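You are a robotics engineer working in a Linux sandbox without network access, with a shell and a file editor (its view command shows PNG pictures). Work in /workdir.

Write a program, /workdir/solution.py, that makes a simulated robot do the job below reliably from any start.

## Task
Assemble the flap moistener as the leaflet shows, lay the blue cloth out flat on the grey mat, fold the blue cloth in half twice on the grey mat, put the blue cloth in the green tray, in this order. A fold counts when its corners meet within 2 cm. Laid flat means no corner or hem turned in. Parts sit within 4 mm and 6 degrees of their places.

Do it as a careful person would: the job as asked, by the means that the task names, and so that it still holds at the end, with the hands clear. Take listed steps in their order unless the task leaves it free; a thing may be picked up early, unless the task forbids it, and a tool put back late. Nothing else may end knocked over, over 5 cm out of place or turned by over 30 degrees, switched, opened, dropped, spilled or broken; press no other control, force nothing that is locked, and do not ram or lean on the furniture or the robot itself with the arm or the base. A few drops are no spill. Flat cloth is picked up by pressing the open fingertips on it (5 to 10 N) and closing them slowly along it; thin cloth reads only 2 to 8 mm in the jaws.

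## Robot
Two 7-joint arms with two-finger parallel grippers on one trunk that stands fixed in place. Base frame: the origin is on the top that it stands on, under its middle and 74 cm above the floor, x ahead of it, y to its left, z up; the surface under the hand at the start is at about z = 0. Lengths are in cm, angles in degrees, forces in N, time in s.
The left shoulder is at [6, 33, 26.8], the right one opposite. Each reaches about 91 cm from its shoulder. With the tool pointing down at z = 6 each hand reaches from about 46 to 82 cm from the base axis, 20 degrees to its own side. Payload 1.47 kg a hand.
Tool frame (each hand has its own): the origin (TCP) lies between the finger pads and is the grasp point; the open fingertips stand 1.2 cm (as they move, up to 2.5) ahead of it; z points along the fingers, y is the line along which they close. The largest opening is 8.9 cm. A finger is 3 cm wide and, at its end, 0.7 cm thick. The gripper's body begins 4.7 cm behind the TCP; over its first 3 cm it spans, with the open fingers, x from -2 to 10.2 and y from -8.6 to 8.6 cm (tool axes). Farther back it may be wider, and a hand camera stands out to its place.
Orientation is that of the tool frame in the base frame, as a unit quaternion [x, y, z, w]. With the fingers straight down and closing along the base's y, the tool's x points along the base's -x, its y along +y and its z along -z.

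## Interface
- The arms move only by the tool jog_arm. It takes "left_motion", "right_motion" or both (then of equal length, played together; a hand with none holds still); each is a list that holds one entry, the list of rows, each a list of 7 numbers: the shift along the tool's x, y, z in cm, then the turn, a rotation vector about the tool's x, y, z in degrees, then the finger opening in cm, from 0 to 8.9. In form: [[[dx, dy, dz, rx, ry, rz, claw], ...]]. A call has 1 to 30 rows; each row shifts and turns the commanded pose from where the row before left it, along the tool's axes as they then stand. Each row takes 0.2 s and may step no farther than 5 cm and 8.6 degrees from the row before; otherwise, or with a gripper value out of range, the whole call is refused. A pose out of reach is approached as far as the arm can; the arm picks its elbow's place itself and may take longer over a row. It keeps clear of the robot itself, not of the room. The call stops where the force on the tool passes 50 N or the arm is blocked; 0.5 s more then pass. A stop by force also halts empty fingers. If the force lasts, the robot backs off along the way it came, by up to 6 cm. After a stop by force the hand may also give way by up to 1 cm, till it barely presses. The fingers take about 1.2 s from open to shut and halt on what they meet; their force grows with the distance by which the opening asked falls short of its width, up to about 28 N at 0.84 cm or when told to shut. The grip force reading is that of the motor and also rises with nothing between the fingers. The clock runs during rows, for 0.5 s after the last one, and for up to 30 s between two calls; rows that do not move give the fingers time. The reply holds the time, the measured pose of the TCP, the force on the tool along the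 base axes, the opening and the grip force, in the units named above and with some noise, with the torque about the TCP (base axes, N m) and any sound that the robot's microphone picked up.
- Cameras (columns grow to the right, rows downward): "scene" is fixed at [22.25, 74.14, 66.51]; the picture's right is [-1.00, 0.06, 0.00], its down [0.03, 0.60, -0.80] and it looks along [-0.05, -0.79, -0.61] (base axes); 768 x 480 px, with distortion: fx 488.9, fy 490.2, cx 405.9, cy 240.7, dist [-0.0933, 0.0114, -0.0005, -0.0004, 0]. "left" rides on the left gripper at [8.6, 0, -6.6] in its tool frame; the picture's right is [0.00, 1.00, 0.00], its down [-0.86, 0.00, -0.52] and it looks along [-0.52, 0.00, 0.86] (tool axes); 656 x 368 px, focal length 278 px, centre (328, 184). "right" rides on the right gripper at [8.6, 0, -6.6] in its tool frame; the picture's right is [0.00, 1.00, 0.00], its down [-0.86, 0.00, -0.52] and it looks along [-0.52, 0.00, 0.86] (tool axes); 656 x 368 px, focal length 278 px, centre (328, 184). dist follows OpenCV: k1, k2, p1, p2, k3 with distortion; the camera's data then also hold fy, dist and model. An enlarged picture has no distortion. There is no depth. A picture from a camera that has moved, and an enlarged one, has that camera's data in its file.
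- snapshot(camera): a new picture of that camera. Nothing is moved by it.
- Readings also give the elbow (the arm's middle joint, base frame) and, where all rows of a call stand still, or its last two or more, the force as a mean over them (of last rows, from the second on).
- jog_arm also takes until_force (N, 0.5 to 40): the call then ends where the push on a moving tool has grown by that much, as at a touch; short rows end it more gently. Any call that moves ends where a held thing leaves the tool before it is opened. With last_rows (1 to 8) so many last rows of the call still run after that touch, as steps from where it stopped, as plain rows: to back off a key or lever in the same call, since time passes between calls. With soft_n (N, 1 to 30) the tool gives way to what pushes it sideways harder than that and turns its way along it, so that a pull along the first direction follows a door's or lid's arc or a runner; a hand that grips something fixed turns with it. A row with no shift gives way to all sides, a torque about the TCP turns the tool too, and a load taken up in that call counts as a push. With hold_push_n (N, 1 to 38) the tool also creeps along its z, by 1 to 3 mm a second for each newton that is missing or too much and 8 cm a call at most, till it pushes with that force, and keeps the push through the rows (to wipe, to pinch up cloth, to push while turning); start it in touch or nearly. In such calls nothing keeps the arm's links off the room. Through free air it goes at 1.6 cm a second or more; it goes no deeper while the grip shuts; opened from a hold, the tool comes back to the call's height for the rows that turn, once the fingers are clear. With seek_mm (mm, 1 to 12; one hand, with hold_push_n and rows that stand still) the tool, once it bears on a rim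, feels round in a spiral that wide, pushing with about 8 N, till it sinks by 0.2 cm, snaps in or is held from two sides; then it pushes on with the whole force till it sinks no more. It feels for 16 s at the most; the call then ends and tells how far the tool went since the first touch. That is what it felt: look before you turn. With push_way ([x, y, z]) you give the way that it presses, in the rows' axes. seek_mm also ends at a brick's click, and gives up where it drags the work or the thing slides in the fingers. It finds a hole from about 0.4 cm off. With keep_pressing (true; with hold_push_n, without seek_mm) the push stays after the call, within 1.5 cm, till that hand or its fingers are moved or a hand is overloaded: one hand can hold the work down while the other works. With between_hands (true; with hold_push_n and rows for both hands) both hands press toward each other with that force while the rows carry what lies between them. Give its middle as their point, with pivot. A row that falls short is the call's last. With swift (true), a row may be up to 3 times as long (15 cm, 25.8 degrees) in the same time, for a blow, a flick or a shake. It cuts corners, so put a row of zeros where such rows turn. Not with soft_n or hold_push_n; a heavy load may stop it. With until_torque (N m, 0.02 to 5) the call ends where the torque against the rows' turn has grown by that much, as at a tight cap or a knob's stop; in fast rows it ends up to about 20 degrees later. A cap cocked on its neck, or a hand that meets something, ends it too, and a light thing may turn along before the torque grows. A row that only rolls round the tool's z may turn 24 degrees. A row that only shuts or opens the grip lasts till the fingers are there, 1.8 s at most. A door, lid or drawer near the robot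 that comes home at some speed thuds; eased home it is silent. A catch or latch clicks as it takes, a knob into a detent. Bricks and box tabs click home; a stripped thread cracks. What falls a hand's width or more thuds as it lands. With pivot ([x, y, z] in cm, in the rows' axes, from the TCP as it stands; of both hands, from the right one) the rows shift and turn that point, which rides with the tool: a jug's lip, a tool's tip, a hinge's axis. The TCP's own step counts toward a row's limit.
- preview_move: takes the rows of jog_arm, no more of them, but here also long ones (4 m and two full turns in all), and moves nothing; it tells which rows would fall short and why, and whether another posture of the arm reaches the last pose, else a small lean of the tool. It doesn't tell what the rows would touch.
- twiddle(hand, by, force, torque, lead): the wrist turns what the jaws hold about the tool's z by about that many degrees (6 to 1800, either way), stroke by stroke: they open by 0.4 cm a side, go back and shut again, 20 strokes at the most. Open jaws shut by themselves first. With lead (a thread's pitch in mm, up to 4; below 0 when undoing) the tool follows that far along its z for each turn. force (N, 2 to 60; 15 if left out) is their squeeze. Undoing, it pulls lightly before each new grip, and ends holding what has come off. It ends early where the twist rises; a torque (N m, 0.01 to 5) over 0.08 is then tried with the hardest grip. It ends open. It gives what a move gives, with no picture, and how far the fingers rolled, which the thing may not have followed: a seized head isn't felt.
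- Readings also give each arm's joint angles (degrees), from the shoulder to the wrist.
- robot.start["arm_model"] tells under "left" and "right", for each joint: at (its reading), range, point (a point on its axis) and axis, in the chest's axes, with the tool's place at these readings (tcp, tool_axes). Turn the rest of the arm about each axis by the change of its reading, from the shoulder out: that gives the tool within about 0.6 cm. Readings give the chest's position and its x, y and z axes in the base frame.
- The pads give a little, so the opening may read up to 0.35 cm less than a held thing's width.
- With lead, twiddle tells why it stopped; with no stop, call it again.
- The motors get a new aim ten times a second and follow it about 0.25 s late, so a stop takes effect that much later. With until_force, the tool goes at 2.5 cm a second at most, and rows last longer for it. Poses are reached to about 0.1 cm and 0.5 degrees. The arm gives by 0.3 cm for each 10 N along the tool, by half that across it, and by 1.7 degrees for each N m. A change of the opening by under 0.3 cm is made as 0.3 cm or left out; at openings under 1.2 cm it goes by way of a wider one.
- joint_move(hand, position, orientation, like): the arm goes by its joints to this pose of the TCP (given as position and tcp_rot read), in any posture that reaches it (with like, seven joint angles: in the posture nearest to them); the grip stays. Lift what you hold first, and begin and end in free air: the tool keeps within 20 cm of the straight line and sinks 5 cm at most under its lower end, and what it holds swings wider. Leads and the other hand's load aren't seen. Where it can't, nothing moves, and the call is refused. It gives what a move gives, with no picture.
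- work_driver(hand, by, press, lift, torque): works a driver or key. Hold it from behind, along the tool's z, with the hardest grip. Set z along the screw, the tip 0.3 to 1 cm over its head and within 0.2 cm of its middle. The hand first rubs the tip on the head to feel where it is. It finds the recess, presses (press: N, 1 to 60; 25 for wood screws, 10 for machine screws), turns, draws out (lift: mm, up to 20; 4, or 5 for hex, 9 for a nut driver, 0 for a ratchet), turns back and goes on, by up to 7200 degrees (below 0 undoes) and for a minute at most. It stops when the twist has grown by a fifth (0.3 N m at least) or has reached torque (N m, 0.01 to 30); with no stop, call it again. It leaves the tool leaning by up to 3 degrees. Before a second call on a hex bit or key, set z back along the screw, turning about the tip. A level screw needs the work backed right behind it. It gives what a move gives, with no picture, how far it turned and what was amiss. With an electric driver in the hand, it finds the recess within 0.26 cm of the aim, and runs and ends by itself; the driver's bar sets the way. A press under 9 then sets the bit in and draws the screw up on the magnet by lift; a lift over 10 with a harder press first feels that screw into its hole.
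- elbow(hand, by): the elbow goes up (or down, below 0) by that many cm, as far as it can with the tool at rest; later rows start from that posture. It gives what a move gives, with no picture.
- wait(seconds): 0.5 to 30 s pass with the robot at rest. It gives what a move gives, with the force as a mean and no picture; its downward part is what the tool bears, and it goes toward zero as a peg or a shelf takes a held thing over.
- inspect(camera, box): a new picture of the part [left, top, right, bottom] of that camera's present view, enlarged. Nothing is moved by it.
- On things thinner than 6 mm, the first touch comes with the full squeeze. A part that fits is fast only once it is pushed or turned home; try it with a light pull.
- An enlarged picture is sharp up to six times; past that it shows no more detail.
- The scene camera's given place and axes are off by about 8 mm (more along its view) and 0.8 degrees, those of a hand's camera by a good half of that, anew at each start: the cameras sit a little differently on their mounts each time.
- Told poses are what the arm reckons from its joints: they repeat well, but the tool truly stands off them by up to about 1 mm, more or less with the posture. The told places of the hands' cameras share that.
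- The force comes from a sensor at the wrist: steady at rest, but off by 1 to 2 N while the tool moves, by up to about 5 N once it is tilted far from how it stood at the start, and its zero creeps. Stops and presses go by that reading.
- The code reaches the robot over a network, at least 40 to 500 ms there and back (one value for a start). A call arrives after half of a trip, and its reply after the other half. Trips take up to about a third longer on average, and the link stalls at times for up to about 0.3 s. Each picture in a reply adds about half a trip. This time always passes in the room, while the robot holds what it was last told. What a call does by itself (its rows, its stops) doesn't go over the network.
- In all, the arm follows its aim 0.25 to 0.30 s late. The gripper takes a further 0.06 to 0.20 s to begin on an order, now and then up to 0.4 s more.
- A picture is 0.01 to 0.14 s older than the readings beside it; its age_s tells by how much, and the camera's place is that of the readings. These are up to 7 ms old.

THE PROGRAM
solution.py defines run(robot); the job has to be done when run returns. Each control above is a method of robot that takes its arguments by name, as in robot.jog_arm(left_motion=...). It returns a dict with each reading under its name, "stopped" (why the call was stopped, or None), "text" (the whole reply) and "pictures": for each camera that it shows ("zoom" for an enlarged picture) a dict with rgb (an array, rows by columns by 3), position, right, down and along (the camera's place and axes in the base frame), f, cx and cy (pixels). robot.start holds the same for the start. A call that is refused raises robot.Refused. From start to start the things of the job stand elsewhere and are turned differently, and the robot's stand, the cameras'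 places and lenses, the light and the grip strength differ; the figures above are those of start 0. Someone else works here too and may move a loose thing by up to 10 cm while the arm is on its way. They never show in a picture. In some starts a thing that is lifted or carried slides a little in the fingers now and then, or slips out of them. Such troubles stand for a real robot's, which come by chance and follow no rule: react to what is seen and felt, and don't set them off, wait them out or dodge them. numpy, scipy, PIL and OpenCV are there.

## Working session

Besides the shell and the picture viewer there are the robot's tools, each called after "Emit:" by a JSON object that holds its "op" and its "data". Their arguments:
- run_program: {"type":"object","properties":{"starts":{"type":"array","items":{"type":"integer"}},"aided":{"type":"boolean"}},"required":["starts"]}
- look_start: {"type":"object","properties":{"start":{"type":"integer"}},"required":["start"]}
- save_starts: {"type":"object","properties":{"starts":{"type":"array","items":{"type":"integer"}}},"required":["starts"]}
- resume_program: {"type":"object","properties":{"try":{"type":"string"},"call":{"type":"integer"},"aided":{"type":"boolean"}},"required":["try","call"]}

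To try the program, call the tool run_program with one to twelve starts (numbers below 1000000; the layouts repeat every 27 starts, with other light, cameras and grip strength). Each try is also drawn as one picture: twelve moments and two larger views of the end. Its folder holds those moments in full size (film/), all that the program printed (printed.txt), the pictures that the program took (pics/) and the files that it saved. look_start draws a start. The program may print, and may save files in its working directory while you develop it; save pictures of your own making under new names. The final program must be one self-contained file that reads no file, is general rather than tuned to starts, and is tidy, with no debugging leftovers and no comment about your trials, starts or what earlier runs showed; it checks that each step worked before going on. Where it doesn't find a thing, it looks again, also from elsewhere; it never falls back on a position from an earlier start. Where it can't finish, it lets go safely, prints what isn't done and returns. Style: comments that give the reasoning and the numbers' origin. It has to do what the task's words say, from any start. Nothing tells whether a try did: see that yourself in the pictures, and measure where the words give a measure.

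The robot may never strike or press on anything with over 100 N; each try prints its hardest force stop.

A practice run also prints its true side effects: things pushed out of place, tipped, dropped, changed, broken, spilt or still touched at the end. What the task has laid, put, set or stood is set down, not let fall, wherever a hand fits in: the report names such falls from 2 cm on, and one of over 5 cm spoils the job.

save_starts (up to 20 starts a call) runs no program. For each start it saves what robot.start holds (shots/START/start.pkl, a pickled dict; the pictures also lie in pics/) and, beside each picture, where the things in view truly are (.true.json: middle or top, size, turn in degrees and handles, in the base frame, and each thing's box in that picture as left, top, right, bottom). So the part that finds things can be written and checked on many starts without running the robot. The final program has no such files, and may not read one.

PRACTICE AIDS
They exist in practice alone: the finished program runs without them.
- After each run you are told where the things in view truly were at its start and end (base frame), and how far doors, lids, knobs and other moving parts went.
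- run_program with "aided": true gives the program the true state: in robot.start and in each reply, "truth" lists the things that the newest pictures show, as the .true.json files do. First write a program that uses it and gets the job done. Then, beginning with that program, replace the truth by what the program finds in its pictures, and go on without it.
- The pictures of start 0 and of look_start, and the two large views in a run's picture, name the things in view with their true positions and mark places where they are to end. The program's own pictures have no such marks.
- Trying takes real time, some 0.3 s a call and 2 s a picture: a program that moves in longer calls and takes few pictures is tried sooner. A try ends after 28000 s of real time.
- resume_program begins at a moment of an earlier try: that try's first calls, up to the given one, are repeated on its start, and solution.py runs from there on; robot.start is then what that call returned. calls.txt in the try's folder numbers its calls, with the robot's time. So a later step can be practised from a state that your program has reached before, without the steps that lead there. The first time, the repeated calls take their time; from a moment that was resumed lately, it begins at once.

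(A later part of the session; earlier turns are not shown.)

```bash
cd /workdir; cat src/d_camera.py src/e_room.py src/f_cloth_see.py src/g_pair.py
```

```text
# ---------------------------------------------------------------------------------------------
# Pictures
# ---------------------------------------------------------------------------------------------

class View:
    """A picture from a hand's camera.

    `mount` is the camera's error on its mount (a shift and a turn, in its own axes). All views
    of one camera share that array, so that calibrating it corrects them all.
    """

    def __init__(self, picture, arm, robot_spheres):
        self.rgb = np.asarray(picture["rgb"])
        self.hand, self.mount = arm.name, arm.mount
        self.told_p = np.array(picture["position"], float)
        told = np.array([picture["right"], picture["down"], picture["along"]], float).T
        self.told_r = Rotation.from_matrix(told).as_matrix()
        self.focal = float(picture["f"])
        self.middle = np.array([picture["cx"], picture["cy"]], float) - 0.5
        self.size = np.array(self.rgb.shape[1::-1])
        # Ratios of brightness and colour hold in any light, so all work is done on logarithms.
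        self.log = np.log(cv2.GaussianBlur(self.rgb.astype(np.float32), (0, 0), 0.6) + 12)
        self.free = np.ones(self.rgb.shape[:2], np.uint8)
        for piece in finger_outlines(arm.opening):
            self.hide(piece @ arm.r.T + arm.p)
        p, r = self.pose()
        for *centre, radius in robot_spheres:
            if (centre - p) @ r[:, 2] > radius + 4:
                self.hide(centre + (radius + 0.6) * BALL)

    def hide(self, points):
        """Mark the outline of these points as showing nothing of the top."""
        pixels = np.clip(self.project(points), -3000, 3000)
        cv2.fillConvexPoly(self.free, cv2.convexHull(np.int32(pixels)), 0)

    def pose(self, mount=None):
        mount = self.mount if mount is None else mount
        return self.told_p + self.told_r @ mount[:3], self.told_r @ from_rotvec(mount[3:])

    def project(self, points, mount=None):
        """Pixels of points in the base frame; far outside the picture for those behind it."""
        p, r = self.pose(mount)
        local = (np.asarray(points, float) - p) @ r
        return local[..., :2] / np.maximum(local[..., 2:], 1e-3) * self.focal + self.middle

    def rays(self, pixels):
        flat = (np.asarray(pixels, float) - self.middle) / self.focal
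        return np.concatenate([flat, np.ones_like(flat[..., :1])], axis=-1) @ self.pose()[1].T

    def on_level(self, pixels, z):
        """Where the rays through these pixels meet the level z."""
        p, rays = self.pose()[0], self.rays(pixels)
        return p + rays * ((z - p[2]) / np.minimum(rays[..., 2:], -1e-3))

    def sample(self, picture, pixels):
        pixels = np.clip(pixels, -9, 9000).astype(np.float32)
        return cv2.remap(picture, pixels[..., 0], pixels[..., 1], cv2.INTER_LINEAR)

    def shows(self, pixels):
        """Whether these pixels lie in the picture, with nothing of the robot before them."""
        u, v = np.moveaxis(np.clip(np.rint(pixels), -1, self.size).astype(int), -1, 0)
        inside = (u > 0) & (v > 0) & (u < self.size[0] - 1) & (v < self.size[1] - 1)
        return inside & (self.free[v * inside, u * inside] > 0)


BALL = np.array([unit(d) for d in itertools.product((-1, 0, 1), repeat=3) if any(d)])


class Chart:
    """A level grid over a square of the top, on which pictures are laid together."""

    def __init__(self, centre, half, step):
        marks = np.arange(-half, half + step / 2, step)
        self.xy = np.stack(np.meshgrid(centre[0] + marks, centre[1] + marks), axis=-1)
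        self.step = step

    def lay(self, view, picture, z):
        """A picture's values on the level z, NaN where the view does not show it."""
        pixels = view.project(np.dstack([self.xy, np.full(self.xy.shape[:2], z)]))
        values = view.sample(picture, pixels)
        values[~view.shows(pixels)] = np.nan
        return values

    def merge(self, views, cue, z):
        """The median over the views of cue(view): what stands off the level z drops out."""
        layers = np.sort([self.lay(view, cue(view), z) for view in views], axis=0)
        count = np.isfinite(layers).sum(axis=0, keepdims=True)
        low, high = (np.take_along_axis(layers, np.maximum(count - k, 0) // 2, 0) for k in (1, 0))
        return ((low + high) / 2)[0]

    def stamp(self, points, weights):
        """A kernel that sums a chart's values at these offsets with these weights."""
        cells = np.rint(np.asarray(points)[:, :2] / self.step).astype(int)
        reach = np.abs(cells).max()
        kernel = np.zeros((2 * reach + 1, 2 * reach + 1), np.float32)
        np.add.at(kernel, (cells[:, 1] + reach, cells[:, 0] + reach), weights)
        return kernel

    def peak(self, scores):
        index = np.unravel_index(np.argmax(scores), scores.shape)
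        return float(scores[index]), self.xy[index]


def gather(chart_values, kernel):
    return cv2.filter2D(np.nan_to_num(chart_values).astype(np.float32), -1, kernel,
                        borderType=cv2.BORDER_CONSTANT)


def rectangle(length, width, z, step, margin=0.0):
    """Points along the sides of a rectangle, and the outward normals there."""
    points, normals = [], []
    for normal, out, span in (((1, 0), length, width), ((0, 1), width, length)):
        along = np.arange(0, span / 2 - margin, step)
        for sign, s in itertools.product((1, -1), np.r_[-along[:0:-1], along]):
            n = sign * np.array([*normal, 0.0])
            points.append(n * out / 2 + np.cross(UP, n) * s + UP * z)
            normals.append(n)
    return np.array(points), np.array(normals)


def placed(points, pose):
    """Points of a thing's own frame in the base frame; a pose is (x, y, yaw)."""
    return points @ turn(UP, pose[2]).T + at(pose, 0)


def across_edges(view, points, tangents, reach):
    """(pixels, normals, offsets, slopes) of the colours across the edges through these points."""
    pixels = view.project(points)
    along = view.project(points + 0.05 * tangents) - pixels
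    normals = along[:, ::-1] * (-1, 1) / np.maximum(np.hypot(*along.T), 1e-9)[:, None]
    offsets = np.arange(-reach - 1, reach + 1.25, 0.5)
    colours = view.sample(view.log, pixels[:, None] + offsets[None, :, None] * normals[:, None])
    return pixels, normals, offsets[2:-2], colours[:, 4:] - colours[:, :-4]


def strongest(offsets, strength):
    """The offset of each row's peak, between the samples, and the peak's height."""
    rows, index = np.arange(len(strength)), np.argmax(strength[:, 1:-1], axis=1) + 1
    a, b, c = (strength[rows, index + k] for k in (-1, 0, 1))
    shift = np.clip((a - c) / np.minimum(2 * (a - 2 * b + c), -1e-6), -0.5, 0.5)
    return offsets[index] + 0.5 * shift, b


# ---------------------------------------------------------------------------------------------
# The room: mat, camera calibration, leaflet and wall
# ---------------------------------------------------------------------------------------------

MAT_SIZE = (46.0, 34.0)
WALL_FROM_MAT = 48.5         # the wall runs along the mat, this far from its middle
LEAFLET_SIZE = (42.0, 19.3, 26.5)


def brightness(view):
    return view.log.mean(axis=2)


def find_mat(views):
    """(x, y, yaw) of the dark rectangle on the light top, or None."""
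    chart = Chart((22, 0), 60, 0.5)
    light = chart.merge(views, lambda v: brightness(v) - np.percentile(brightness(v), 75), 0)
    dark = np.clip(-light, 0.2, 0.6) - 0.4
    rim, normals = rectangle(*MAT_SIZE, 0, 0.5)
    points = np.vstack([rim - normals * 1.2, rim + normals * 1.2])
    weights = np.repeat([2.5, -2.5], len(rim)) / len(rim)
    score, xy, yaw = max(((*chart.peak(gather(dark, chart.stamp(placed(points, (0, 0, yaw)),
                                                                weights))), yaw)
                          for yaw in range(0, 180, 3)), key=lambda found: found[0])
    return np.array([*xy, yaw]) if score > 0.5 else None


def calibrate(views, mat):
    """Fit the mat's pose and both cameras' mounts to the mat's edges in all the views.

    Returns the mat's pose and, for each hand, how far its camera's mount is still in doubt (cm).
    """
    rim, normals = rectangle(*MAT_SIZE, 0.05, 0.7, margin=1.0)
    tangents = np.cross(UP, normals)
    mounts = {view.hand: view.mount for view in views}
    slot = {hand: slice(3 + 6 * k, 9 + 6 * k) for k, hand in enumerate(mounts)}
    state = np.concatenate([mat, *mounts.values()])
    for reach in (14, 7, 3, 2):
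        seen = []
        for view in views:
            pixels, across, offsets, slopes = across_edges(
                view, placed(rim, state), placed(tangents, (0, 0, state[2])), reach)
            # Seen from above, the normals in the picture point out of the mat: dark to light.
            shift, height = strongest(offsets, slopes.min(axis=2))
            good = view.shows(pixels) & (height > 0.2)
            seen.append((view, good, (pixels + shift[:, None] * across)[good], across[good]))

        def misses(state):
            points = placed(rim, state)
            edges = [((view.project(points[good], state[slot[view.hand]]) - found) * across).sum(1)
                     for view, good, found, across in seen]
            return np.concatenate(edges + [state[3:] * 0.5])

        fit = optimize.least_squares(misses, state, loss="cauchy", f_scale=reach / 5)
        state = fit.x
        for hand, mount in mounts.items():
            mount[:] = state[slot[hand]]
    spread = np.sqrt(np.diag(np.linalg.inv(fit.jac.T @ fit.jac)))
    return state[:3], {hand: float(spread[slot[hand]][:3].max()) for hand in mounts}


def raised_points(views):
    """Points of printed things above the top, from features matched between the views."""
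    sift, matcher = cv2.SIFT_create(), cv2.BFMatcher()
    features = [sift.detectAndCompute(cv2.cvtColor(v.rgb, cv2.COLOR_RGB2GRAY), v.free)
                for v in views]
    points = []
    for (a, (keys_a, marks_a)), (b, (keys_b, marks_b)) in itertools.combinations(
            zip(views, features), 2):
        eye_a, eye_b = a.pose()[0], b.pose()[0]
        if dist(eye_a, eye_b) < 6 or min(len(keys_a), len(keys_b)) < 2:
            continue
        for best, second in matcher.knnMatch(marks_a, marks_b, k=2):
            if best.distance < 0.75 * second.distance:
                ray_a = a.rays(keys_a[best.queryIdx].pt)
                ray_b = b.rays(keys_b[best.trainIdx].pt)
                s, t = np.linalg.lstsq(np.c_[ray_a, -ray_b], eye_b - eye_a, rcond=None)[0]
                if min(s, t) > 12 and dist(eye_a + s * ray_a, eye_b + t * ray_b) < 0.25:
                    points.append(eye_a + s * ray_a)
    points = np.reshape(points, (-1, 3))
    return points[(points[:, 2] > 2) & (points[:, 2] < LEAFLET_SIZE[2] + 1)]


def find_leaflet(views):
    """The leaflet as an obstacle, from the leaning plane on which its print lies; or None."""
    points = raised_points(views)
    points, best = points[points[:, 2] > 5], (20, None, None)
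    for yaw in range(360):
        foot = points[:, :2] @ way(yaw + 90) - points[:, 2] * np.tan(np.radians(Board.LEAN))
        near = np.abs(foot[:, None] - foot[None, ::4]) < 0.5
        on = near[:, np.argmax(near.sum(axis=0))] if near.size else []
        if np.sum(on) > best[0]:
            best = (np.sum(on), yaw, (points[on, :2] @ way(yaw), np.median(foot[on])))
    if best[1] is None:
        return None
    (along, foot), (length, depth, height) = best[2], LEAFLET_SIZE
    # Whatever was not seen of its length may lie at either end.
    first, last = np.percentile(along, [1, 99])
    length += max(length - (last - first), 0)
    centre = way(best[1]) * (first + last) / 2 + way(best[1] + 90) * (foot + depth / 2)
    return Board(centre, best[1], length, depth, height)


def hide_leaflet(view, leaflet):
    """Blank the leaflet in a view: its drawings have the colours of the things themselves."""
    corners = leaflet.corners()
    corners[1::4] += leaflet.axes[:, 1] * LEAFLET_SIZE[2] * np.tan(np.radians(Board.LEAN))
    corners[3::4] = corners[1::4]
    eye, axes = view.pose()
    edges = np.vstack([np.linspace(a, b, 20) for a, b in itertools.combinations(corners, 2)])
    ahead = edges[(edges - eye) @ axes[:, 2] > 5]
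    if len(ahead) > 2:
        view.hide(ahead)


def patch(views, cue, level, z, least_area):
    """The box round the largest patch of the top where a cue passes a level, or None."""
    chart = Chart((28, 0), 72, 0.5)
    mask = np.nan_to_num(chart.merge(views, cue, z)) > level
    labels, count = ndimage.label(ndimage.binary_opening(mask, iterations=2))
    sizes = np.bincount(labels.ravel())[1:] * chart.step ** 2
    if count == 0 or sizes.max() < least_area:
        return None
    xy, size, yaw = cv2.minAreaRect(np.float32(chart.xy[labels == np.argmax(sizes) + 1]))
    return Box(xy, yaw, size[0] + 1, size[1] + 1, 2 * z)


def tint(view, red, green, blue):
    """A mix of the colours' logarithms, less that of the light top, whose tint is the light's."""
    mix = view.log @ np.float32([red, green, blue])
    light = brightness(view)
    plain = (light > np.percentile(light, 50)) & (np.ptp(view.log, axis=2) < 0.25)
    return mix - (np.median(mix[plain]) if plain.any() else 0.0)


def yellowness(view):
    return np.minimum(tint(view, 0, 1, -1), 1.2 - 2 * tint(view, 1, -1, 0))


def greenness(view):
    return np.minimum(tint(view, -1, 1, 0), tint(view, 0, 1, -1))


def survey_pose(arm, pitch, spin):
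    """A pose high over the top and in front of the mast, where nothing can stand."""
    r = hand_down(-15, pitch) @ turn(UP, -spin)
    p = np.array([30.0, 16.0, 66.0]) + 24.7 * r[:, 2]
    mirror = np.diag([1, -arm.mirror, 1])
    return mirror @ p, mirror @ r @ mirror, FULL_OPEN


def survey(rig):
    """Look all round, calibrate the cameras and note the room. Returns the mat and the views."""
    arms, views = list(rig.arms.values()), []
    rig.move_both([{arm: (at(arm.p, max(arm.p[2], 37)), arm.r, FULL_OPEN) for arm in arms}], 4.5)
    homes = {arm: arm.posture(*survey_pose(arm, 12, 0)[:2]) for arm in arms}
    for arm in sorted(arms, key=lambda a: -gap(rig.bulk(a, homes[a]), rig.bulk(rig.other(a)))):
        rig.repose(arm, homes[arm])
    for turns in (((12, 0), (12, 80), (30, 60), (42, 0), (30, -60), (12, -80)),
                  ((0, -40), (25, -100), (25, 0), (0, 40), (25, 110))):
        for pitch, spin in turns:
            rig.move_both([{arm: survey_pose(arm, pitch, spin) for arm in arms}], 4.5)
            views += [rig.look(arm) for arm in arms]
        mat = find_mat(views)
        if mat is not None:
            mat, doubt = calibrate(views, mat)
            leaflet = find_leaflet(views)
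            if leaflet is not None and max(doubt.values()) < 0.25:
                break
    else:
        raise Trouble("the mat or the leaflet is not to be seen")
    back = way(mat[2] + 90) * np.sign(way(mat[2] + 90) @ leaflet.axes[:2, 1])
    rig.obstacles.update(leaflet=leaflet, wall=Wall(mat[:2] + back * WALL_FROM_MAT, back))
    for view in views:
        hide_leaflet(view, leaflet)
    shirts = patch(views, yellowness, 0.5, 3.5, 80)
    if shirts is not None:
        rig.obstacles["shirts"] = shirts
    return mat, views


# ---------------------------------------------------------------------------------------------
# Seeing the cloth
# ---------------------------------------------------------------------------------------------

CLOTH_SIDE = 28.4        # the cloth is square; measured on it lying flat
OUTLINE_STEP = 0.2       # spacing of the points of an outline
CLOTH_BLUE = 0.8         # navy() reads about 1.4 on the cloth and under 0.3 on the mat and the top


def resample(loop, step):
    loop = np.vstack([loop, loop[:1]])
    along = np.r_[0, np.cumsum(np.linalg.norm(np.diff(loop, axis=0), axis=1))]
    marks = np.arange(0, along[-1] - step / 2, step)
    return np.c_[np.interp(marks, along, loop[:, 0]), np.interp(marks, along, loop[:, 1])]


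def area_of(loop):
    x, y = np.asarray(loop).T
    return float(x @ np.roll(y, -1) - y @ np.roll(x, -1)) / 2


def left_of(v):
    return np.stack([-v[..., 1], v[..., 0]], axis=-1)


def line_through(points):
    """(point, unit direction) of the line along these points, from the first toward the last."""
    vx, vy, x, y = cv2.fitLine(np.float32(points), cv2.DIST_L1, 0, 0.001, 0.001).ravel()
    along = np.array([vx, vy], float)
    return np.array([x, y], float), along * np.sign(along @ (points[-1] - points[0]))


def meeting(first, second):
    """Where two lines (point, direction) cross."""
    s = np.linalg.lstsq(np.c_[first[1], -second[1]], second[0] - first[0], rcond=None)[0]
    return first[0] + s[0] * first[1]


def bulge(points):
    """How far a run of points strays from the straight line between its ends."""
    return float(np.abs((points - points[0]) @ left_of(unit(points[-1] - points[0]))).max())


class Corner:
    """A corner of an outline; `legs` are the lengths of straight outline ahead and behind."""

    def __init__(self, loop, index):
        runs = [loop[(index + sense * np.arange(len(loop) // 2)) % len(loop)] for sense in (1, -1)]
        lines = [line_through(run[3:17]) for run in runs]
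        self.index, self.ways = index, [line[1] for line in lines]
        self.xy = meeting(*lines) if dist(meeting(*lines), loop[index]) < 0.6 else loop[index]
        self.inward = unit(self.ways[0] + self.ways[1])
        self.angle = float(np.degrees(np.arccos(np.clip(self.ways[0] @ self.ways[1], -1, 1))))
        self.legs = [OUTLINE_STEP * next((n for n in range(5, len(run), 3) if bulge(run[:n]) > 0.6),
                                         len(run)) for run in runs]

    def oddness(self):
        """0 for a right angle, as one of the cloth's own corners makes; 1 when 40 degrees off."""
        return max(abs(self.angle - 90) - 8, 0) / 32


class Outline:
    """The cloth's outline on the top, anticlockwise."""

    def __init__(self, loop):
        self.loop = resample(loop if area_of(loop) > 0 else loop[::-1], OUTLINE_STEP)
        self.area, self.centre = area_of(self.loop), self.loop.mean(axis=0)
        ahead, behind = (np.roll(self.loop, k, axis=0) - self.loop for k in (-10, 10))
        angles = np.degrees(np.arctan2((left_of(ahead) * behind).sum(1), (ahead * behind).sum(1)))
        angles %= 360
        sharpest = ndimage.minimum_filter1d(angles, 17, mode="wrap")
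        self.corners = [Corner(self.loop, index)
                        for index in np.flatnonzero((angles == sharpest) & (angles < 140))]

    def run(self, first, last):
        """The points from one index on to another."""
        count = len(self.loop)
        return self.loop[(first + np.arange((last - first) % count + 1)) % count]

    def depth(self, xy):
        """How far a point lies inside (below 0: outside)."""
        return cv2.pointPolygonTest(np.float32(self.loop), (float(xy[0]), float(xy[1])), True)

    def hems(self):
        """(doubt, corner, corner) for each stretch of the outline that may be a whole hem."""
        found = []
        for first, last in itertools.permutations(self.corners, 2):
            run = self.run(first.index, last.index)
            length, span = OUTLINE_STEP * len(run), dist(first.xy, last.xy)
            if 19 < span < CLOTH_SIDE + 2 and length < CLOTH_SIDE + 6:
                found.append((max(abs(length - CLOTH_SIDE) - 0.6, 0) / 4 + bulge(run) / 6
                              + (first.oddness() + last.oddness()) / 2, first, last))
        return sorted(found, key=lambda hem: hem[0])

    def quad(self):
        """The four corners in which the lines along its four sides meet, anticlockwise."""
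        box = cv2.boxPoints(cv2.minAreaRect(np.float32(self.loop)))
        box = box if area_of(box) > 0 else box[::-1]
        ends = [int(np.argmin(np.linalg.norm(self.loop - corner, axis=1))) for corner in box]
        runs = [self.run(a, b) for a, b in zip(ends, np.roll(ends, -1))]
        if min(map(len, runs)) < 20:
            return np.array(box, float)
        lines = [line_through(run[len(run) // 10:-len(run) // 10]) for run in runs]
        return np.array([meeting(lines[k - 1], lines[k]) for k in range(4)])


def sides_of(quad):
    return np.linalg.norm(np.roll(quad, -1, axis=0) - quad, axis=1)


def trace_cloth(views, centre, reach, level):
    """(outline, whether all of it shows) of the largest blue patch round a point, or (None, False).

    Each place is taken from the first of the views that shows it.
    """
    chart = Chart(centre, reach, reach / 300)
    blue = chart.lay(views[0], navy(views[0]), level)
    for view in views[1:]:
        blue = np.where(np.isnan(blue), chart.lay(view, navy(view), level), blue)
    mask = cv2.morphologyEx(np.uint8(np.nan_to_num(blue) > CLOTH_BLUE), cv2.MORPH_OPEN,
                            np.ones((3, 3), np.uint8))
    contours = cv2.findContours(mask, cv2.RETR_EXTERNAL, cv2.CHAIN_APPROX_NONE)[0]
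    contour = max(contours, key=cv2.contourArea, default=None)
    if contour is None or cv2.contourArea(contour) * chart.step ** 2 < 60:
        return None, False
    columns, rows = contour[:, 0].T
    unseen = ndimage.binary_dilation(np.isnan(blue), iterations=3, border_value=1)
    loop = ndimage.gaussian_filter1d(chart.xy[rows, columns], 1.5, axis=0, mode="wrap")
    return Outline(loop), not unseen[rows, columns].any()
# ---------------------------------------------------------------------------------------------
# Fitting the arms to ways of the fingertips
# ---------------------------------------------------------------------------------------------

LEANS = [np.zeros(2)] + [size * way(angle) for size in (14, 28) for angle in range(0, 360, 45)]
NO_WAY = (-99.0, None)


def tip_pose(tip, side, opening, lean=(0.0, 0.0)):
    """(position, axes, opening) with the fingertips at `tip` and the wrist leaning by `lean`."""
    r = from_rotvec([-lean[1], lean[0], 0.0]) @ hand_down(side)
    return np.asarray(tip, float) - r[:, 2] * tip_lead(opening), r, opening


class Spot:
    """Where a hand's fingertips are to be, with the heading of its camera and its opening."""

    def __init__(self, xy, z, side, opening=0.0):
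        self.tip, self.side, self.opening = at(xy, z), side, opening
        self.key = tuple(np.round(np.r_[self.tip, side % 360, opening], 1))

    def leans(self):
        """On the top, both fingertips have to touch: the hand may lean only along the pads."""
        return LEANS if self.tip[2] > 0 else [s * way(self.side) for s in (0, 10, -10, 20, -20)]


class Planner:
    """Fits one or two arms to a row of stations {arm: Spot}, leaning the hands only if need be."""

    def __init__(self, rig):
        self.rig, self.known = rig, {}

    def option(self, arm, spot, lean):
        """(clearance, pose, posture, spheres) of one arm, were the other out of its way."""
        key = (arm.name, spot.key, *np.round(lean))
            rig, pose = self.rig, tip_pose(spot.tip, spot.side, spot.opening, lean)
            q = arm.posture(pose[0], pose[1])
            room = rig.clearance(arm, q, spot.opening, (), rig.trunk(rig.other(arm)))
            self.known[key] = (room, pose, q, None if q is None else rig.bulk(arm, q, spot.opening))

    def fit(self, arm, spot, other=None):
        """(score, pose, posture, spheres) of the least leaning option that has room."""
        best = (-99.0, None, None, None)
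        for lean in spot.leans():
            cost = np.linalg.norm(lean) / 50
            if best[0] >= 2.0 - cost:
                break
            room, pose, q, bulk = self.option(arm, spot, lean)
            if q is not None and room - cost > best[0]:
                room = room if other is None else min(room, gap(bulk, other) - 1.0)
                score = min(room, 2.0) - cost - max(abs(q[6]) - 125, 0) / 30
                best = max(best, (score, pose, q, bulk), key=lambda fit: fit[0])
        return best

    def plan(self, stations, floor=-1.0):
        """(score, poses): the least clearance, less a little for leaning; NO_WAY under `floor`."""
        least, poses, before = 2.0, [], {}
        for station in stations:
            fits = {arm: self.fit(arm, spot) for arm, spot in station.items()}
            if min(fit[0] for fit in fits.values()) < floor:
                return NO_WAY
            if len(fits) == 2 and gap(*(fit[3] for fit in fits.values())) < 3:
                for arm in list(fits) * 2:
                    fits[arm] = self.fit(arm, station[arm], fits[self.rig.other(arm)][3])
            least = min(least, *(fit[0] for fit in fits.values()))
            # The wrist cannot roll through its stop between two stations.
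            if least < floor or any(abs(fits[arm][2][6] - before[arm][2][6]) > 130 for arm in before):
                return NO_WAY
            before = fits
            poses.append({arm: fit[1] for arm, fit in fits.items()})
        return least, poses
```

```bash
cd /workdir; cat src/j_cloth.py
```

```text
# ---------------------------------------------------------------------------------------------
# Handling the cloth
# ---------------------------------------------------------------------------------------------

CLOTH_HOVER = 9.0        # clear of the crumpled cloth, which stands up to 6.5 high
HOLDING = 0.05           # the jaws read 0.00 when empty and 0.12 or more on one layer
CORNER_PINCH = (3.0, 3.3)    # the jaws' opening, and how far inside the inner finger stands
HEM_PINCH = (3.4, 3.6)
DRAW = 1.0
HEM_OFF = 5.5


class Grip:
    """A place to pinch. The inner finger stays there while the outer one gathers the cloth."""

    def __init__(self, edge, inward, pinch):
        self.opening, depth = pinch
        self.inward, self.xy = inward, edge + inward * depth
        self.sides = (heading(inward) + 90, heading(inward) - 90)

    def spots(self, side):
        """Over the place, and down on it."""
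        xy = self.xy - self.inward * self.opening / 2
        return Spot(xy, CLOTH_HOVER, side, self.opening), Spot(xy, 0, side, self.opening)


class ClothHands:
    """What the hands can do with the cloth: see it, pinch it, lead it and let it go."""

    def __init__(self, rig, mat, centre, screens):
        self.rig, self.mat, self.centre, self.screens = rig, mat, np.array(centre[:2]), screens
        self.arms, self.planner = list(rig.arms.values()), Planner(rig)

    def masked(self, view):
        for thing in self.screens:
            view.hide(thing.corners())
        return view

    def look(self, size=30.0, distance=46.0, level=0.2):
        """The cloth's outline, from as many views as it takes to see all round it."""
        views, outline = [], None
        for _ in range(3):
            area = Box(self.centre, self.mat[2], size, size, 0).corners()[::2]
            try:
                views.insert(0, self.masked(self.rig.look_down(
                    area, distance, not_from=views[0].pose()[0] if views else None)))
            except Trouble:
                break
            outline, whole = trace_cloth(views, self.centre, 36, level)
            if outline is None:
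                outline = trace_cloth(views, (28, 0), 72, level)[0]
            if outline is not None:
                shift, self.centre = dist(outline.centre, self.centre), outline.centre
                if whole and shift < distance / 4:
                    break
        if outline is None:
            raise Trouble("the cloth is not to be seen")
        return outline

    def approach(self, hovers):
        """Bring one or both hands to these poses."""
        for order in itertools.permutations(hovers):
            try:
                for arm in order:
                    self.rig.travel(arm, *hovers[arm])
                    arm.busy = True
                return
            except Trouble as trouble:
                last = trouble
                for arm in hovers:
                    arm.busy = False
        raise last

    def touch(self, arm, p):
        self.rig.move(arm, p - 0.8 * UP, step=0.3, until_force=3)

    def still_there(self, arm, outline):
        """Whether the cloth near this hand lies as it was seen: someone may have moved it."""
        view, near = self.masked(self.rig.look(arm)), outline.loop[::3]
        out = -left_of(np.roll(near, -2, axis=0) - np.roll(near, 2, axis=0))
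        out *= 1.6 / np.linalg.norm(out, axis=1, keepdims=True)
        inside = (near - out)[np.linalg.norm(near - arm.p[:2], axis=1) < 9]
        outside = (near + out)[np.linalg.norm(near - arm.p[:2], axis=1) < 6]
        right = []
        for points, blue in ((inside, True), (outside, False)):
            pixels = view.project(np.c_[points, np.full(len(points), 0.2)])
            seen = view.sample(navy(view), pixels[None])[0] > CLOTH_BLUE
            right.append((seen == blue)[view.shows(pixels)])
        self.agreement = [(len(r), np.mean(r) if len(r) else 1) for r in right]
        return all(len(r) < 6 or np.mean(r) > least for r, least in zip(right, (0.6, 0.3)))

    def pinch(self, grips, hovers, downs, outline):
        """Press the open fingertips on the cloth and close them slowly along it."""
        rig = self.rig
        self.approach(hovers)
        rig.move_both([{arm: (p + 1.5 * UP, r, claw) for arm, (p, r, claw) in downs.items()}])
        for arm in downs:
            self.touch(arm, downs[arm][0])
        if not self.still_there(arm, outline):
            raise Trouble("the cloth has been moved")
        for arm, (p, r, opening) in downs.items():
            inward = at(grips[arm].inward, 0)
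            for wider in (0.0, 0.6, 1.2):
                if wider:
                    place = p + inward * wider
                    rig.move(arm, at(place, p[2] + 1.2), claw=opening + wider)
                    self.touch(arm, place)
                start, half = arm.aim_p, arm.claw / 2
                rig.jog({arm: [(start + inward * half * s * DRAW, arm.aim_r, 2 * half * (1 - s))
                               for s in (0, 0, 0.2, 0.4, 0.6, 0.8, 1, 1)]}, hold_push_n=7)
                self.pinched(arm, wider)
                if arm.opening > HOLDING:
                    break
            else:
                raise Trouble(f"the {arm.name} hand does not catch the cloth")

    def pinched(self, arm, wider):
        pass

    def lead(self, poses, step=3.0):
        """Take the holding hands through these stations."""
        stopped = self.rig.move_both(poses, step)
        if stopped or any(arm.opening < HOLDING for arm in poses[0]):
            raise Trouble(stopped or "the cloth slipped out of the fingers")

    def release(self, opening=3.2):
        """Open the hands that hold or press the cloth, and lift them off it."""
        arms = [arm for arm in self.arms if arm.busy]
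        if arms:
            self.rig.jog({arm: [(arm.aim_p, arm.aim_r, max(opening, arm.claw))] for arm in arms})
            for arm in arms:
                arm.busy = False
            self.rig.move_both([{arm: (at(arm.aim_p, max(arm.p[2], CLOTH_HOVER + 3)), arm.aim_r,
                                       arm.claw) for arm in arms}])

    def put_down(self):
        """After trouble: lower what is still held as far as there is room, and let go."""
        for arm in self.arms:
            if arm.busy and HOLDING < arm.opening < 1.5:
                other = self.rig.bulk(self.rig.other(arm))
                q, lowest = arm.q, arm.aim_p
                for z in np.arange(arm.p[2] - 2, 3.5, -2.0):
                    q = arm.follow(at(arm.aim_p, z), arm.aim_r, q)
                    if self.rig.clearance(arm, q, 3.2, (), other) < 0.5:
                        break
                    lowest = at(arm.aim_p, z)
                try:
                    self.rig.move(arm, lowest, step=3)
                except Trouble:
                    pass
        self.release()

    def abreast(self, middle, across, span, z, cameras, twist=0.0):
        """A station of both hands; `across` is the heading from the right one to the left one.

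        With a twist of 45 the jaws close along the diagonals of a cloth that lies to the left
        of that heading.
        """
        return {arm: Spot(middle + sign * way(across) * span / 2, z, across + camera + sign * twist)
                for arm, sign, camera in zip(self.arms, (1, -1), cameras)}


class Spreader(ClothHands):
    """Lays the cloth out: two hands hold it taut and draw it down onto the mat."""

    HELD_IN = CORNER_PINCH[1] / np.sqrt(2)       # a held corner leaves the jaws this far inside

    def ease(self, xy):
        """0 where a hand can come straight down; below that, by how many cm it is hemmed in."""
        point = at(xy, 1)[None]
        return min(0, dist(xy, (0, 0)) - 15, *(dist(xy, arm.base) - 20 for arm in self.arms),
                   *(thing.distance(point)[0] - 7 for thing in self.rig.obstacles.values()))

    def free(self, points):
        """How far cloth that lay on these points would be from the things and the robot's feet."""
        feet = np.vstack([MAST[:1]] + [arm.shape[:1] for arm in self.arms])
        return min(gap(np.c_[points, 0 * points[:, 0]], feet),
                   *(thing.distance(points).min() - 1 for thing in self.rig.obstacles.values()))

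    def beds(self, final):
        """Places to lay the cloth, best first: (cost, middle, heading of the hands' travel)."""
        mat, beds = self.mat, []
        length, depth = (CLOTH_SIDE, CLOTH_SIDE) if final else (38.0, 22.0)
        marks = np.linspace(-0.5, 0.5, 11)
        cover = np.array([(x * depth, y * length, 0.5) for x in marks for y in marks])
        back = np.sign(self.rig.obstacles["wall"].normal @ way(mat[2] + 90))
        for u, v, toward in itertools.product(
                (-8.2, -6, -3, 0, 3, 6, 8.2), (-2.2, 0, 2.2, 4) + (() if final else (8, 12, 16)),
                mat[2] + np.arange(0, 360, 90 if final else 45)):
            middle = mat[:2] + u * way(mat[2]) + back * v * way(mat[2] + 90)
            ahead, aside = way(toward) * (depth / 2 - 2), way(toward + 90) * (length / 2 - 2)
            # The next pinch will be at the trailing end, so that has to be easy to get at.
            trailing = [middle - ahead + s * aside * final for s in (1, -1)]
            held = [middle + ahead + s * aside for s in (1, -1)]
            cost = (-sum(map(self.ease, trailing)) / 4 - sum(map(self.ease, held)) / (8 + 8 * final)
                    + (max(v - 2.4, 0) / 1.5 + abs(u) / 40 + abs(v) / 15 if final else v / 40))
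            if self.free(placed(cover, (*middle, toward))) > 0.3:
                beds.append((cost, middle, toward))
        return sorted(beds, key=lambda bed: bed[0])[:30 if final else 50]

    def laying(self, bed, across, cameras, span, run_up):
        """Stations from hanging to lying. The way follows the curve in which the cloth trails
        over the mat, so that it is drawn a little all the while and its corners straighten."""
        final, toward = span < CLOTH_SIDE, way(bed[2])
        hang = CLOTH_SIDE - self.HELD_IN if final else 22.0
        end = bed[1] + toward * (CLOTH_SIDE / 2 - self.HELD_IN if final else 10)
        twist = 45 * final * np.sign(way(across + 90) @ -toward)
        return [self.abreast(end - toward * back, across, span, z, cameras, twist * share)
                for back, z, share in ((hang + run_up, hang + 4, 0), (hang - 3, hang - 4, 0),
                                       (0.45 * hang, 0.55 * hang, 0.2), (3, 4.5, 0.8), (0, 0.5, 1))]

    def lifting(self, holds, hanging, cameras):
        """Stations from holds {arm: (xy, side)} on the top to the station where the cloth hangs."""
        (left, _), (right, _) = (holds[arm] for arm in self.arms)
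        high = [hanging[arm].tip for arm in self.arms]
        across, middle = heading(left - right), (left + right) / 2
        swing, goal = wrap(heading(high[0] - high[1]) - across), (high[0] + high[1])[:2] / 2
        span = min(dist(left, right) - 1.5, dist(*high))
        first = self.abreast(middle, across, span, 10, cameras)
        return [{arm: Spot(spot.tip, 10, spot.side + wrap(holds[arm][1] - spot.side) / 2)
                 for arm, spot in first.items()},
                self.abreast((middle + goal) / 2, across + swing / 2, span, 24, cameras),
                self.abreast(goal, across + swing, span, high[0][2], cameras)]

    def best_bed(self, holds, span, before=(), floor=-3.0):
        """(score, poses up to hanging, how to lay) for hands that hold the cloth at these places."""
        best = (floor, None, None)
        start = heading(holds[self.arms[0]][0] - holds[self.arms[1]][0])
        beds = self.beds(span < CLOTH_SIDE)
        choices = [[c for c in (0, 180) if abs(wrap(holds[arm][1] - start - c)) < 100]
                   for arm in self.arms]
        for bed, sense, run_up in itertools.product(beds, (90, -90), (8, 4)):
            across, swing = bed[2] + sense, abs(wrap(bed[2] + sense - start))
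            cost = bed[0] - beds[0][0] + swing / 300 + (8 - run_up) / 10
            for cameras in itertools.product(*choices) if swing < 115 else ():
                if 2.0 - cost < best[0] + 0.1:
                    break
                lay = self.laying(bed, across, cameras, span, run_up)
                if self.planner.plan(lay[::-1], max(best[0] + cost, -1))[1] is None:
                    continue
                below = np.linspace(*(at(spot.tip, 3) for spot in lay[0].values()), 9)
                way_up = [*before, *self.lifting(holds, lay[0], cameras)]
                score, poses = self.planner.plan(way_up + lay, max(best[0] + cost, -1))
                if poses is not None and self.free(below) > 0:
                    best = (score - cost, poses[:len(way_up)], (bed, across, cameras, run_up))
        return best

    def stretch(self, across):
        """Draw the hands apart until the cloth is taut; returns the span that it then has."""
        left, right = self.arms
        for _ in range(3):
            slack = (right.force - left.force)[:2] @ way(across) / 2
            count = int((38 - dist(left.tips(), right.tips())) / 0.8)
            self.rig.jog({arm: [(arm.aim_p + at(way(across), 0) * sign * 0.4 * (k + 1), arm.aim_r, 0)
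                                for k in range(max(count, 1))]
                          for arm, sign in ((left, 1), (right, -1))}, until_force=2.5)
            if (right.force - left.force)[:2] @ way(across) / 2 - slack > 0.8:
                return dist(left.tips(), right.tips()) - 0.8
        raise Trouble("the cloth does not come taut")

    def hang_and_lay(self, way_up, how):
        bed, across, cameras, run_up = how
        self.lead(way_up, 4.0)
        span = self.stretch(across)
        poses = self.planner.plan(self.laying(bed, across, cameras, span, run_up), -3.0)[1]
        if poses is None:
            raise Trouble("the hands have no room to lay the cloth")
        self.lead(poses, 2.0)
        self.centre = bed[1]
        self.release()

    def spread_hem(self, outline, first, last):
        """Take two corners and lay the cloth from them; False if the hands cannot."""
        best = (-3.0, None)
        for corners in ((first, last), (last, first)):
            grips = {arm: Grip(c.xy, c.inward, CORNER_PINCH) for arm, c in zip(self.arms, corners)}
            for sides in itertools.product(*(grip.sides for grip in grips.values())):
                down = [dict(zip(self.arms, spots)) for spots in zip(
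                    *(grip.spots(side) for grip, side in zip(grips.values(), sides)))]
                if self.planner.plan(down)[0] > best[0]:
                    holds = {arm: (grips[arm].xy, side) for arm, side in zip(self.arms, sides)}
                    score, poses, how = self.best_bed(holds, 24.0, down, best[0])
                    if poses is not None:
                        best = (score, poses, how, grips)
        if best[1] is None:
            return False
        _, poses, how, grips = best
        self.pinch(grips, *poses[:2], outline)
        self.hang_and_lay(poses[2:], how)
        return True

    def first_grips(self, outline):
        """Places to take a cloth that shows no whole hem, best first.

        A cloth held by two opposite corners lies down double, and then every pinch takes both
        layers. Held by a hem a little way from its corner, it lies down with one corner free.
        """
        def promise(corner):
            return (min(*corner.legs, 7) / 7 - corner.oddness()
                    + dist(corner.xy, outline.centre) / 25)

        for corner in sorted(outline.corners, key=promise, reverse=True):
            for leg, along, sense in sorted(zip(corner.legs, corner.ways, (1, -1)),
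                                            key=lambda leg: -leg[0]):
                if leg > HEM_OFF + 1 and HEM_OFF and corner.angle > 65:
                    yield Grip(corner.xy + along * HEM_OFF, left_of(along) * sense, HEM_PINCH)
            yield Grip(corner.xy, corner.inward, CORNER_PINCH)

    def trailing(self, arm, grip, floor=-1.0):
        """(score, poses, where the far corner will lie) for lifting the cloth and trailing it."""
        best, beds = (floor, None, None), self.beds(False)
        sign = 1 if arm is self.arms[0] else -1
        for bed, sense, side in itertools.product(beds[:25], (90, -90), grip.sides):
            across = bed[2] + sense
            onward, middle = way(across) * sign, bed[1] - way(bed[2]) * 4
            start, tip, end = middle - onward * 20, middle - onward * 16, middle + onward * 15
            cost = bed[0] - beds[0][0] - (self.ease(tip) + self.ease(start)) / 4
            for camera in (0, 180):
                swing = wrap(across + camera - side)
                if 2.0 - cost - abs(swing) / 200 < best[0] + 0.1 or abs(wrap(across - 90)) > 70:
                    continue
                spots = [*grip.spots(side), Spot(grip.xy, 12, side),
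                         Spot((grip.xy + start) / 2, 28, side + swing / 2),
                         *(Spot(xy, z, side + swing) for xy, z in (
                             (start, 38), (start + onward * 14, 29), (end - onward * 7, 18), (end, 10)))]
                score, poses = self.planner.plan([{arm: spot} for spot in spots])
                second = max(self.planner.plan([{arm: spots[-1], self.rig.other(arm): Spot(
                    tip, 0, across + other, 4.0)}])[0] for other in (90, -90)) if poses else -99
                score = min(score, second) - cost - abs(swing) / 200
                if score > best[0]:
                    best = (score, poses, tip)
        return best

    def spread_far(self, outline):
        """Trail the cloth from one hand, take its farthest corner with the other, and lay it."""
        for grip in self.first_grips(outline):
            (_, poses, tip), arm = max(((self.trailing(arm, grip), arm) for arm in self.arms),
                                       key=lambda option: option[0][0])
            if poses is not None:
                break
        else:
            raise Trouble("no hand can take the cloth where it lies")
        other = self.rig.other(arm)
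        self.rig.make_way(other, np.vstack([self.rig.bulk(arm, arm.posture(*pose[arm][:2]))
                                            for pose in poses]))
        self.pinch({arm: grip}, *poses[:2], outline)
        self.lead(poses[2:], 3.5)
        self.centre = tip
        view = self.masked(self.rig.look_down(Box(tip, 0, 14, 14, 0).corners()[::2], 30))
        trail = trace_cloth([view], tip, 20, 0.3)[0]
        if trail is None:
            raise Trouble("the cloth's far corner is not to be seen")
        onward = unit(arm.tips()[:2] - tip)
        corner = Corner(trail.loop, int(np.argmin(trail.loop @ onward)))
        grip, best = Grip(corner.xy, corner.inward, CORNER_PINCH), (-3.0, None)
        held = Spot(arm.tips(), arm.tips()[2], side_of(arm.r))
        for side in grip.sides:
            down = [{arm: held, other: spot} for spot in grip.spots(side)]
            holds = {arm: (held.tip[:2], held.side), other: (grip.xy, side)}
            best = max(best, self.best_bed(holds, 33.0, down, best[0]), key=lambda plan: plan[0])
        if best[1] is None:
            raise Trouble("no hand can take the cloth's far corner")
        _, poses, how = best
        self.lead([{arm: poses[0][arm]}])
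        self.pinch({other: grip}, *({other: pose[other]} for pose in poses[:2]), trail)
        self.hang_and_lay(poses[2:], how)

    def overhang(self, points):
        """How far these points stand out over the mat's edges."""
        local = (np.asarray(points) - self.mat[:2]) @ turn(UP, self.mat[2])[:2, :2]
        return float((np.abs(local) - np.divide(MAT_SIZE, 2)).max())

    def lies_flat(self, outline):
        """Whether it is a whole square on the mat: a corner or hem turned in would cut it."""
        quad = outline.quad()
        return (np.abs(sides_of(quad) - CLOTH_SIDE).max() < 1.0
                and max(-outline.depth(corner) for corner in quad) < 0.8
                and outline.area > 0.955 * CLOTH_SIDE ** 2
                and self.overhang(quad) < 2.5)

    def lay_flat(self):
        """Spread the cloth until it lies flat; returns its outline."""
        for _ in range(5):
            try:
                outline = self.look()
                if self.lies_flat(outline):
                    return outline
                if not any(self.spread_hem(outline, first, last)
                           for doubt, first, last in outline.hems()[:3] if doubt < 1.3):
                    self.spread_far(outline)
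            except Trouble as trouble:
                print(f"cloth: {trouble}; looking again")
                self.put_down()
        raise Trouble("the cloth does not lie flat")


class Folder(Spreader):
    """Folds the flat cloth twice and puts it in the tray."""

    # The held edge's way over to the opposite one: (share of the way, height). It stays under
    # the triangle that a taut cloth would make, so that the lower half is not drawn along.
    ARC = ((0.04, 2.5), (0.22, 7.5), (0.47, 11.0), (0.7, 9.0), (0.92, 3.6), (1.0, 0.9))

    def fold_once(self, outline):
        """Both hands take a hem by its corners and lay them on the opposite corners."""
        quad, best = outline.quad(), (-1.0, None)
        grips = [Grip(corner, unit(quad.mean(axis=0) - corner), CORNER_PINCH) for corner in quad]
        for k, sense in itertools.product(range(4), (1, -1)):
            pairs = dict(zip(self.arms, ((grips[k], grips[(k - sense) % 4]),
                                         (grips[(k + sense) % 4], grips[(k + 2 * sense) % 4]))))
            for turned in itertools.product((0, 1), repeat=2):
                ways = {}
                for (arm, (grip, goal)), which in zip(pairs.items(), turned):
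                    # The corner turns over like a hinge, onto the other finger's side.
                    side, swing = grip.sides[which], wrap(heading(-goal.inward) - heading(grip.inward))
                    ways[arm] = [*grip.spots(side), *(
                        Spot(grip.xy + (goal.xy - grip.xy) * share, z, side + swing * share)
                        for share, z in self.ARC)]
                score, poses = self.planner.plan(
                    [dict(zip(ways, spots)) for spots in zip(*ways.values())], best[0])
                if poses is not None and score > best[0]:
                    best = (score, poses, pairs)
        if best[1] is None:
            raise Trouble("the hands cannot reach the cloth's corners")
        _, poses, pairs = best
        self.pinch({arm: pair[0] for arm, pair in pairs.items()}, *poses[:2], outline)
        self.lead(poses[2:], 2.0)
        self.release()
        open_edge = np.mean([pair[1].xy for pair in pairs.values()], axis=0)
        self.centre = (open_edge + quad.mean(axis=0)) / 2
        return unit(open_edge - quad.mean(axis=0))

    def fold_again(self, outline, open_side):
        """One hand takes a short edge, both layers, and lays it on the opposite one."""
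        quad, best = outline.quad(), (-1.0, None)
        first = int(np.argmin(sides_of(quad))) % 2
        edges = [(quad[k] + quad[(k + 1) % 4]) / 2 + open_side * 1.0 for k in (first, first + 2)]
        for (start, end), arm in itertools.product((edges, edges[::-1]), self.arms):
            grip, goal = (Grip(a, unit(b - a), HEM_PINCH) for a, b in ((start, end), (end, start)))
            for side in grip.sides:
                spots = [*grip.spots(side), *(Spot(grip.xy + (goal.xy - grip.xy) * share, z + 0.3, side)
                                              for share, z in self.ARC)]
                score, poses = self.planner.plan([{arm: spot} for spot in spots], best[0])
                if poses is not None and score > best[0]:
                    best = (score, poses, arm, grip, goal)
        if best[1] is None:
            raise Trouble("no hand can reach the cloth's ends")
        _, poses, arm, grip, goal = best
        self.rig.make_way(self.rig.other(arm), np.vstack(
            [self.rig.bulk(arm, arm.posture(*pose[arm][:2])) for pose in poses]))
        self.pinch({arm: grip}, *poses[:2], outline)
        self.lead(poses[2:], 2.0)
        self.release()
        self.centre = goal.xy + goal.inward * 3.5
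        return -goal.inward

    def to_tray(self, outline, open_sides, tray):
        """One hand takes all four layers by an open edge and draws them down into the tray."""
        quad, best = outline.quad(), (-1.5, None)
        middle, corners = quad.mean(axis=0), unit(sum(open_sides))
        for k, arm, toward in itertools.product(range(4), self.arms, range(0, 360, 90)):
            edge, out = (quad[k] + quad[k - 1]) / 2, -left_of(unit(quad[k] - quad[k - 1]))
            if out @ corners < 0.3:
                continue
            aside = left_of(out) @ corners * 1.4
            grip = Grip(edge + left_of(out) * aside, -out, HEM_PINCH)
            hang, onward = 2 * dist(edge, middle) - HEM_PINCH[1], way(heading(tray.axes[:, 0]) + toward)
            end = tray.centre[:2] + onward * (dist(edge, middle) - HEM_PINCH[1]) + left_of(onward) * aside
            for side in grip.sides:
                turned = side + heading(onward) - heading(out)
                take = [*grip.spots(side), Spot(grip.xy + grip.inward * 3, 6, side),
                        Spot(grip.xy + grip.inward * 7, hang + 5, side)]
                lay = [Spot(end - onward * back, z, turned) for back, z in (
                    (hang + 1, hang + 5), (hang + 0.5, hang + 1.5), (0.55 * hang, 0.75 * hang),
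                    (2, 4.2), (0, 1.5))]
                plans = [self.planner.plan([{arm: spot} for spot in spots], best[0])
                         for spots in (take, lay)]
                if min(plans[0][0], plans[1][0]) > best[0]:
                    best = (min(plans[0][0], plans[1][0]), plans[0][1], plans[1][1], arm, grip, hang)
        if best[1] is None:
            raise Trouble("no hand can take the cloth to the tray")
        _, take, lay, arm, grip, hang = best
        self.pinch({arm: grip}, *take[:2], outline)
        self.lead(take[2:], 2.0)
        load = np.array([(x, 0, z, 2.0) for x in (-6, 0, 6) for z in (hang / 2, hang + 1)])
        self.rig.travel(arm, *lay[0][arm], load=load)
        self.lead(lay[1:], 1.5)
        self.release()
        self.centre = tray.centre[:2]
```

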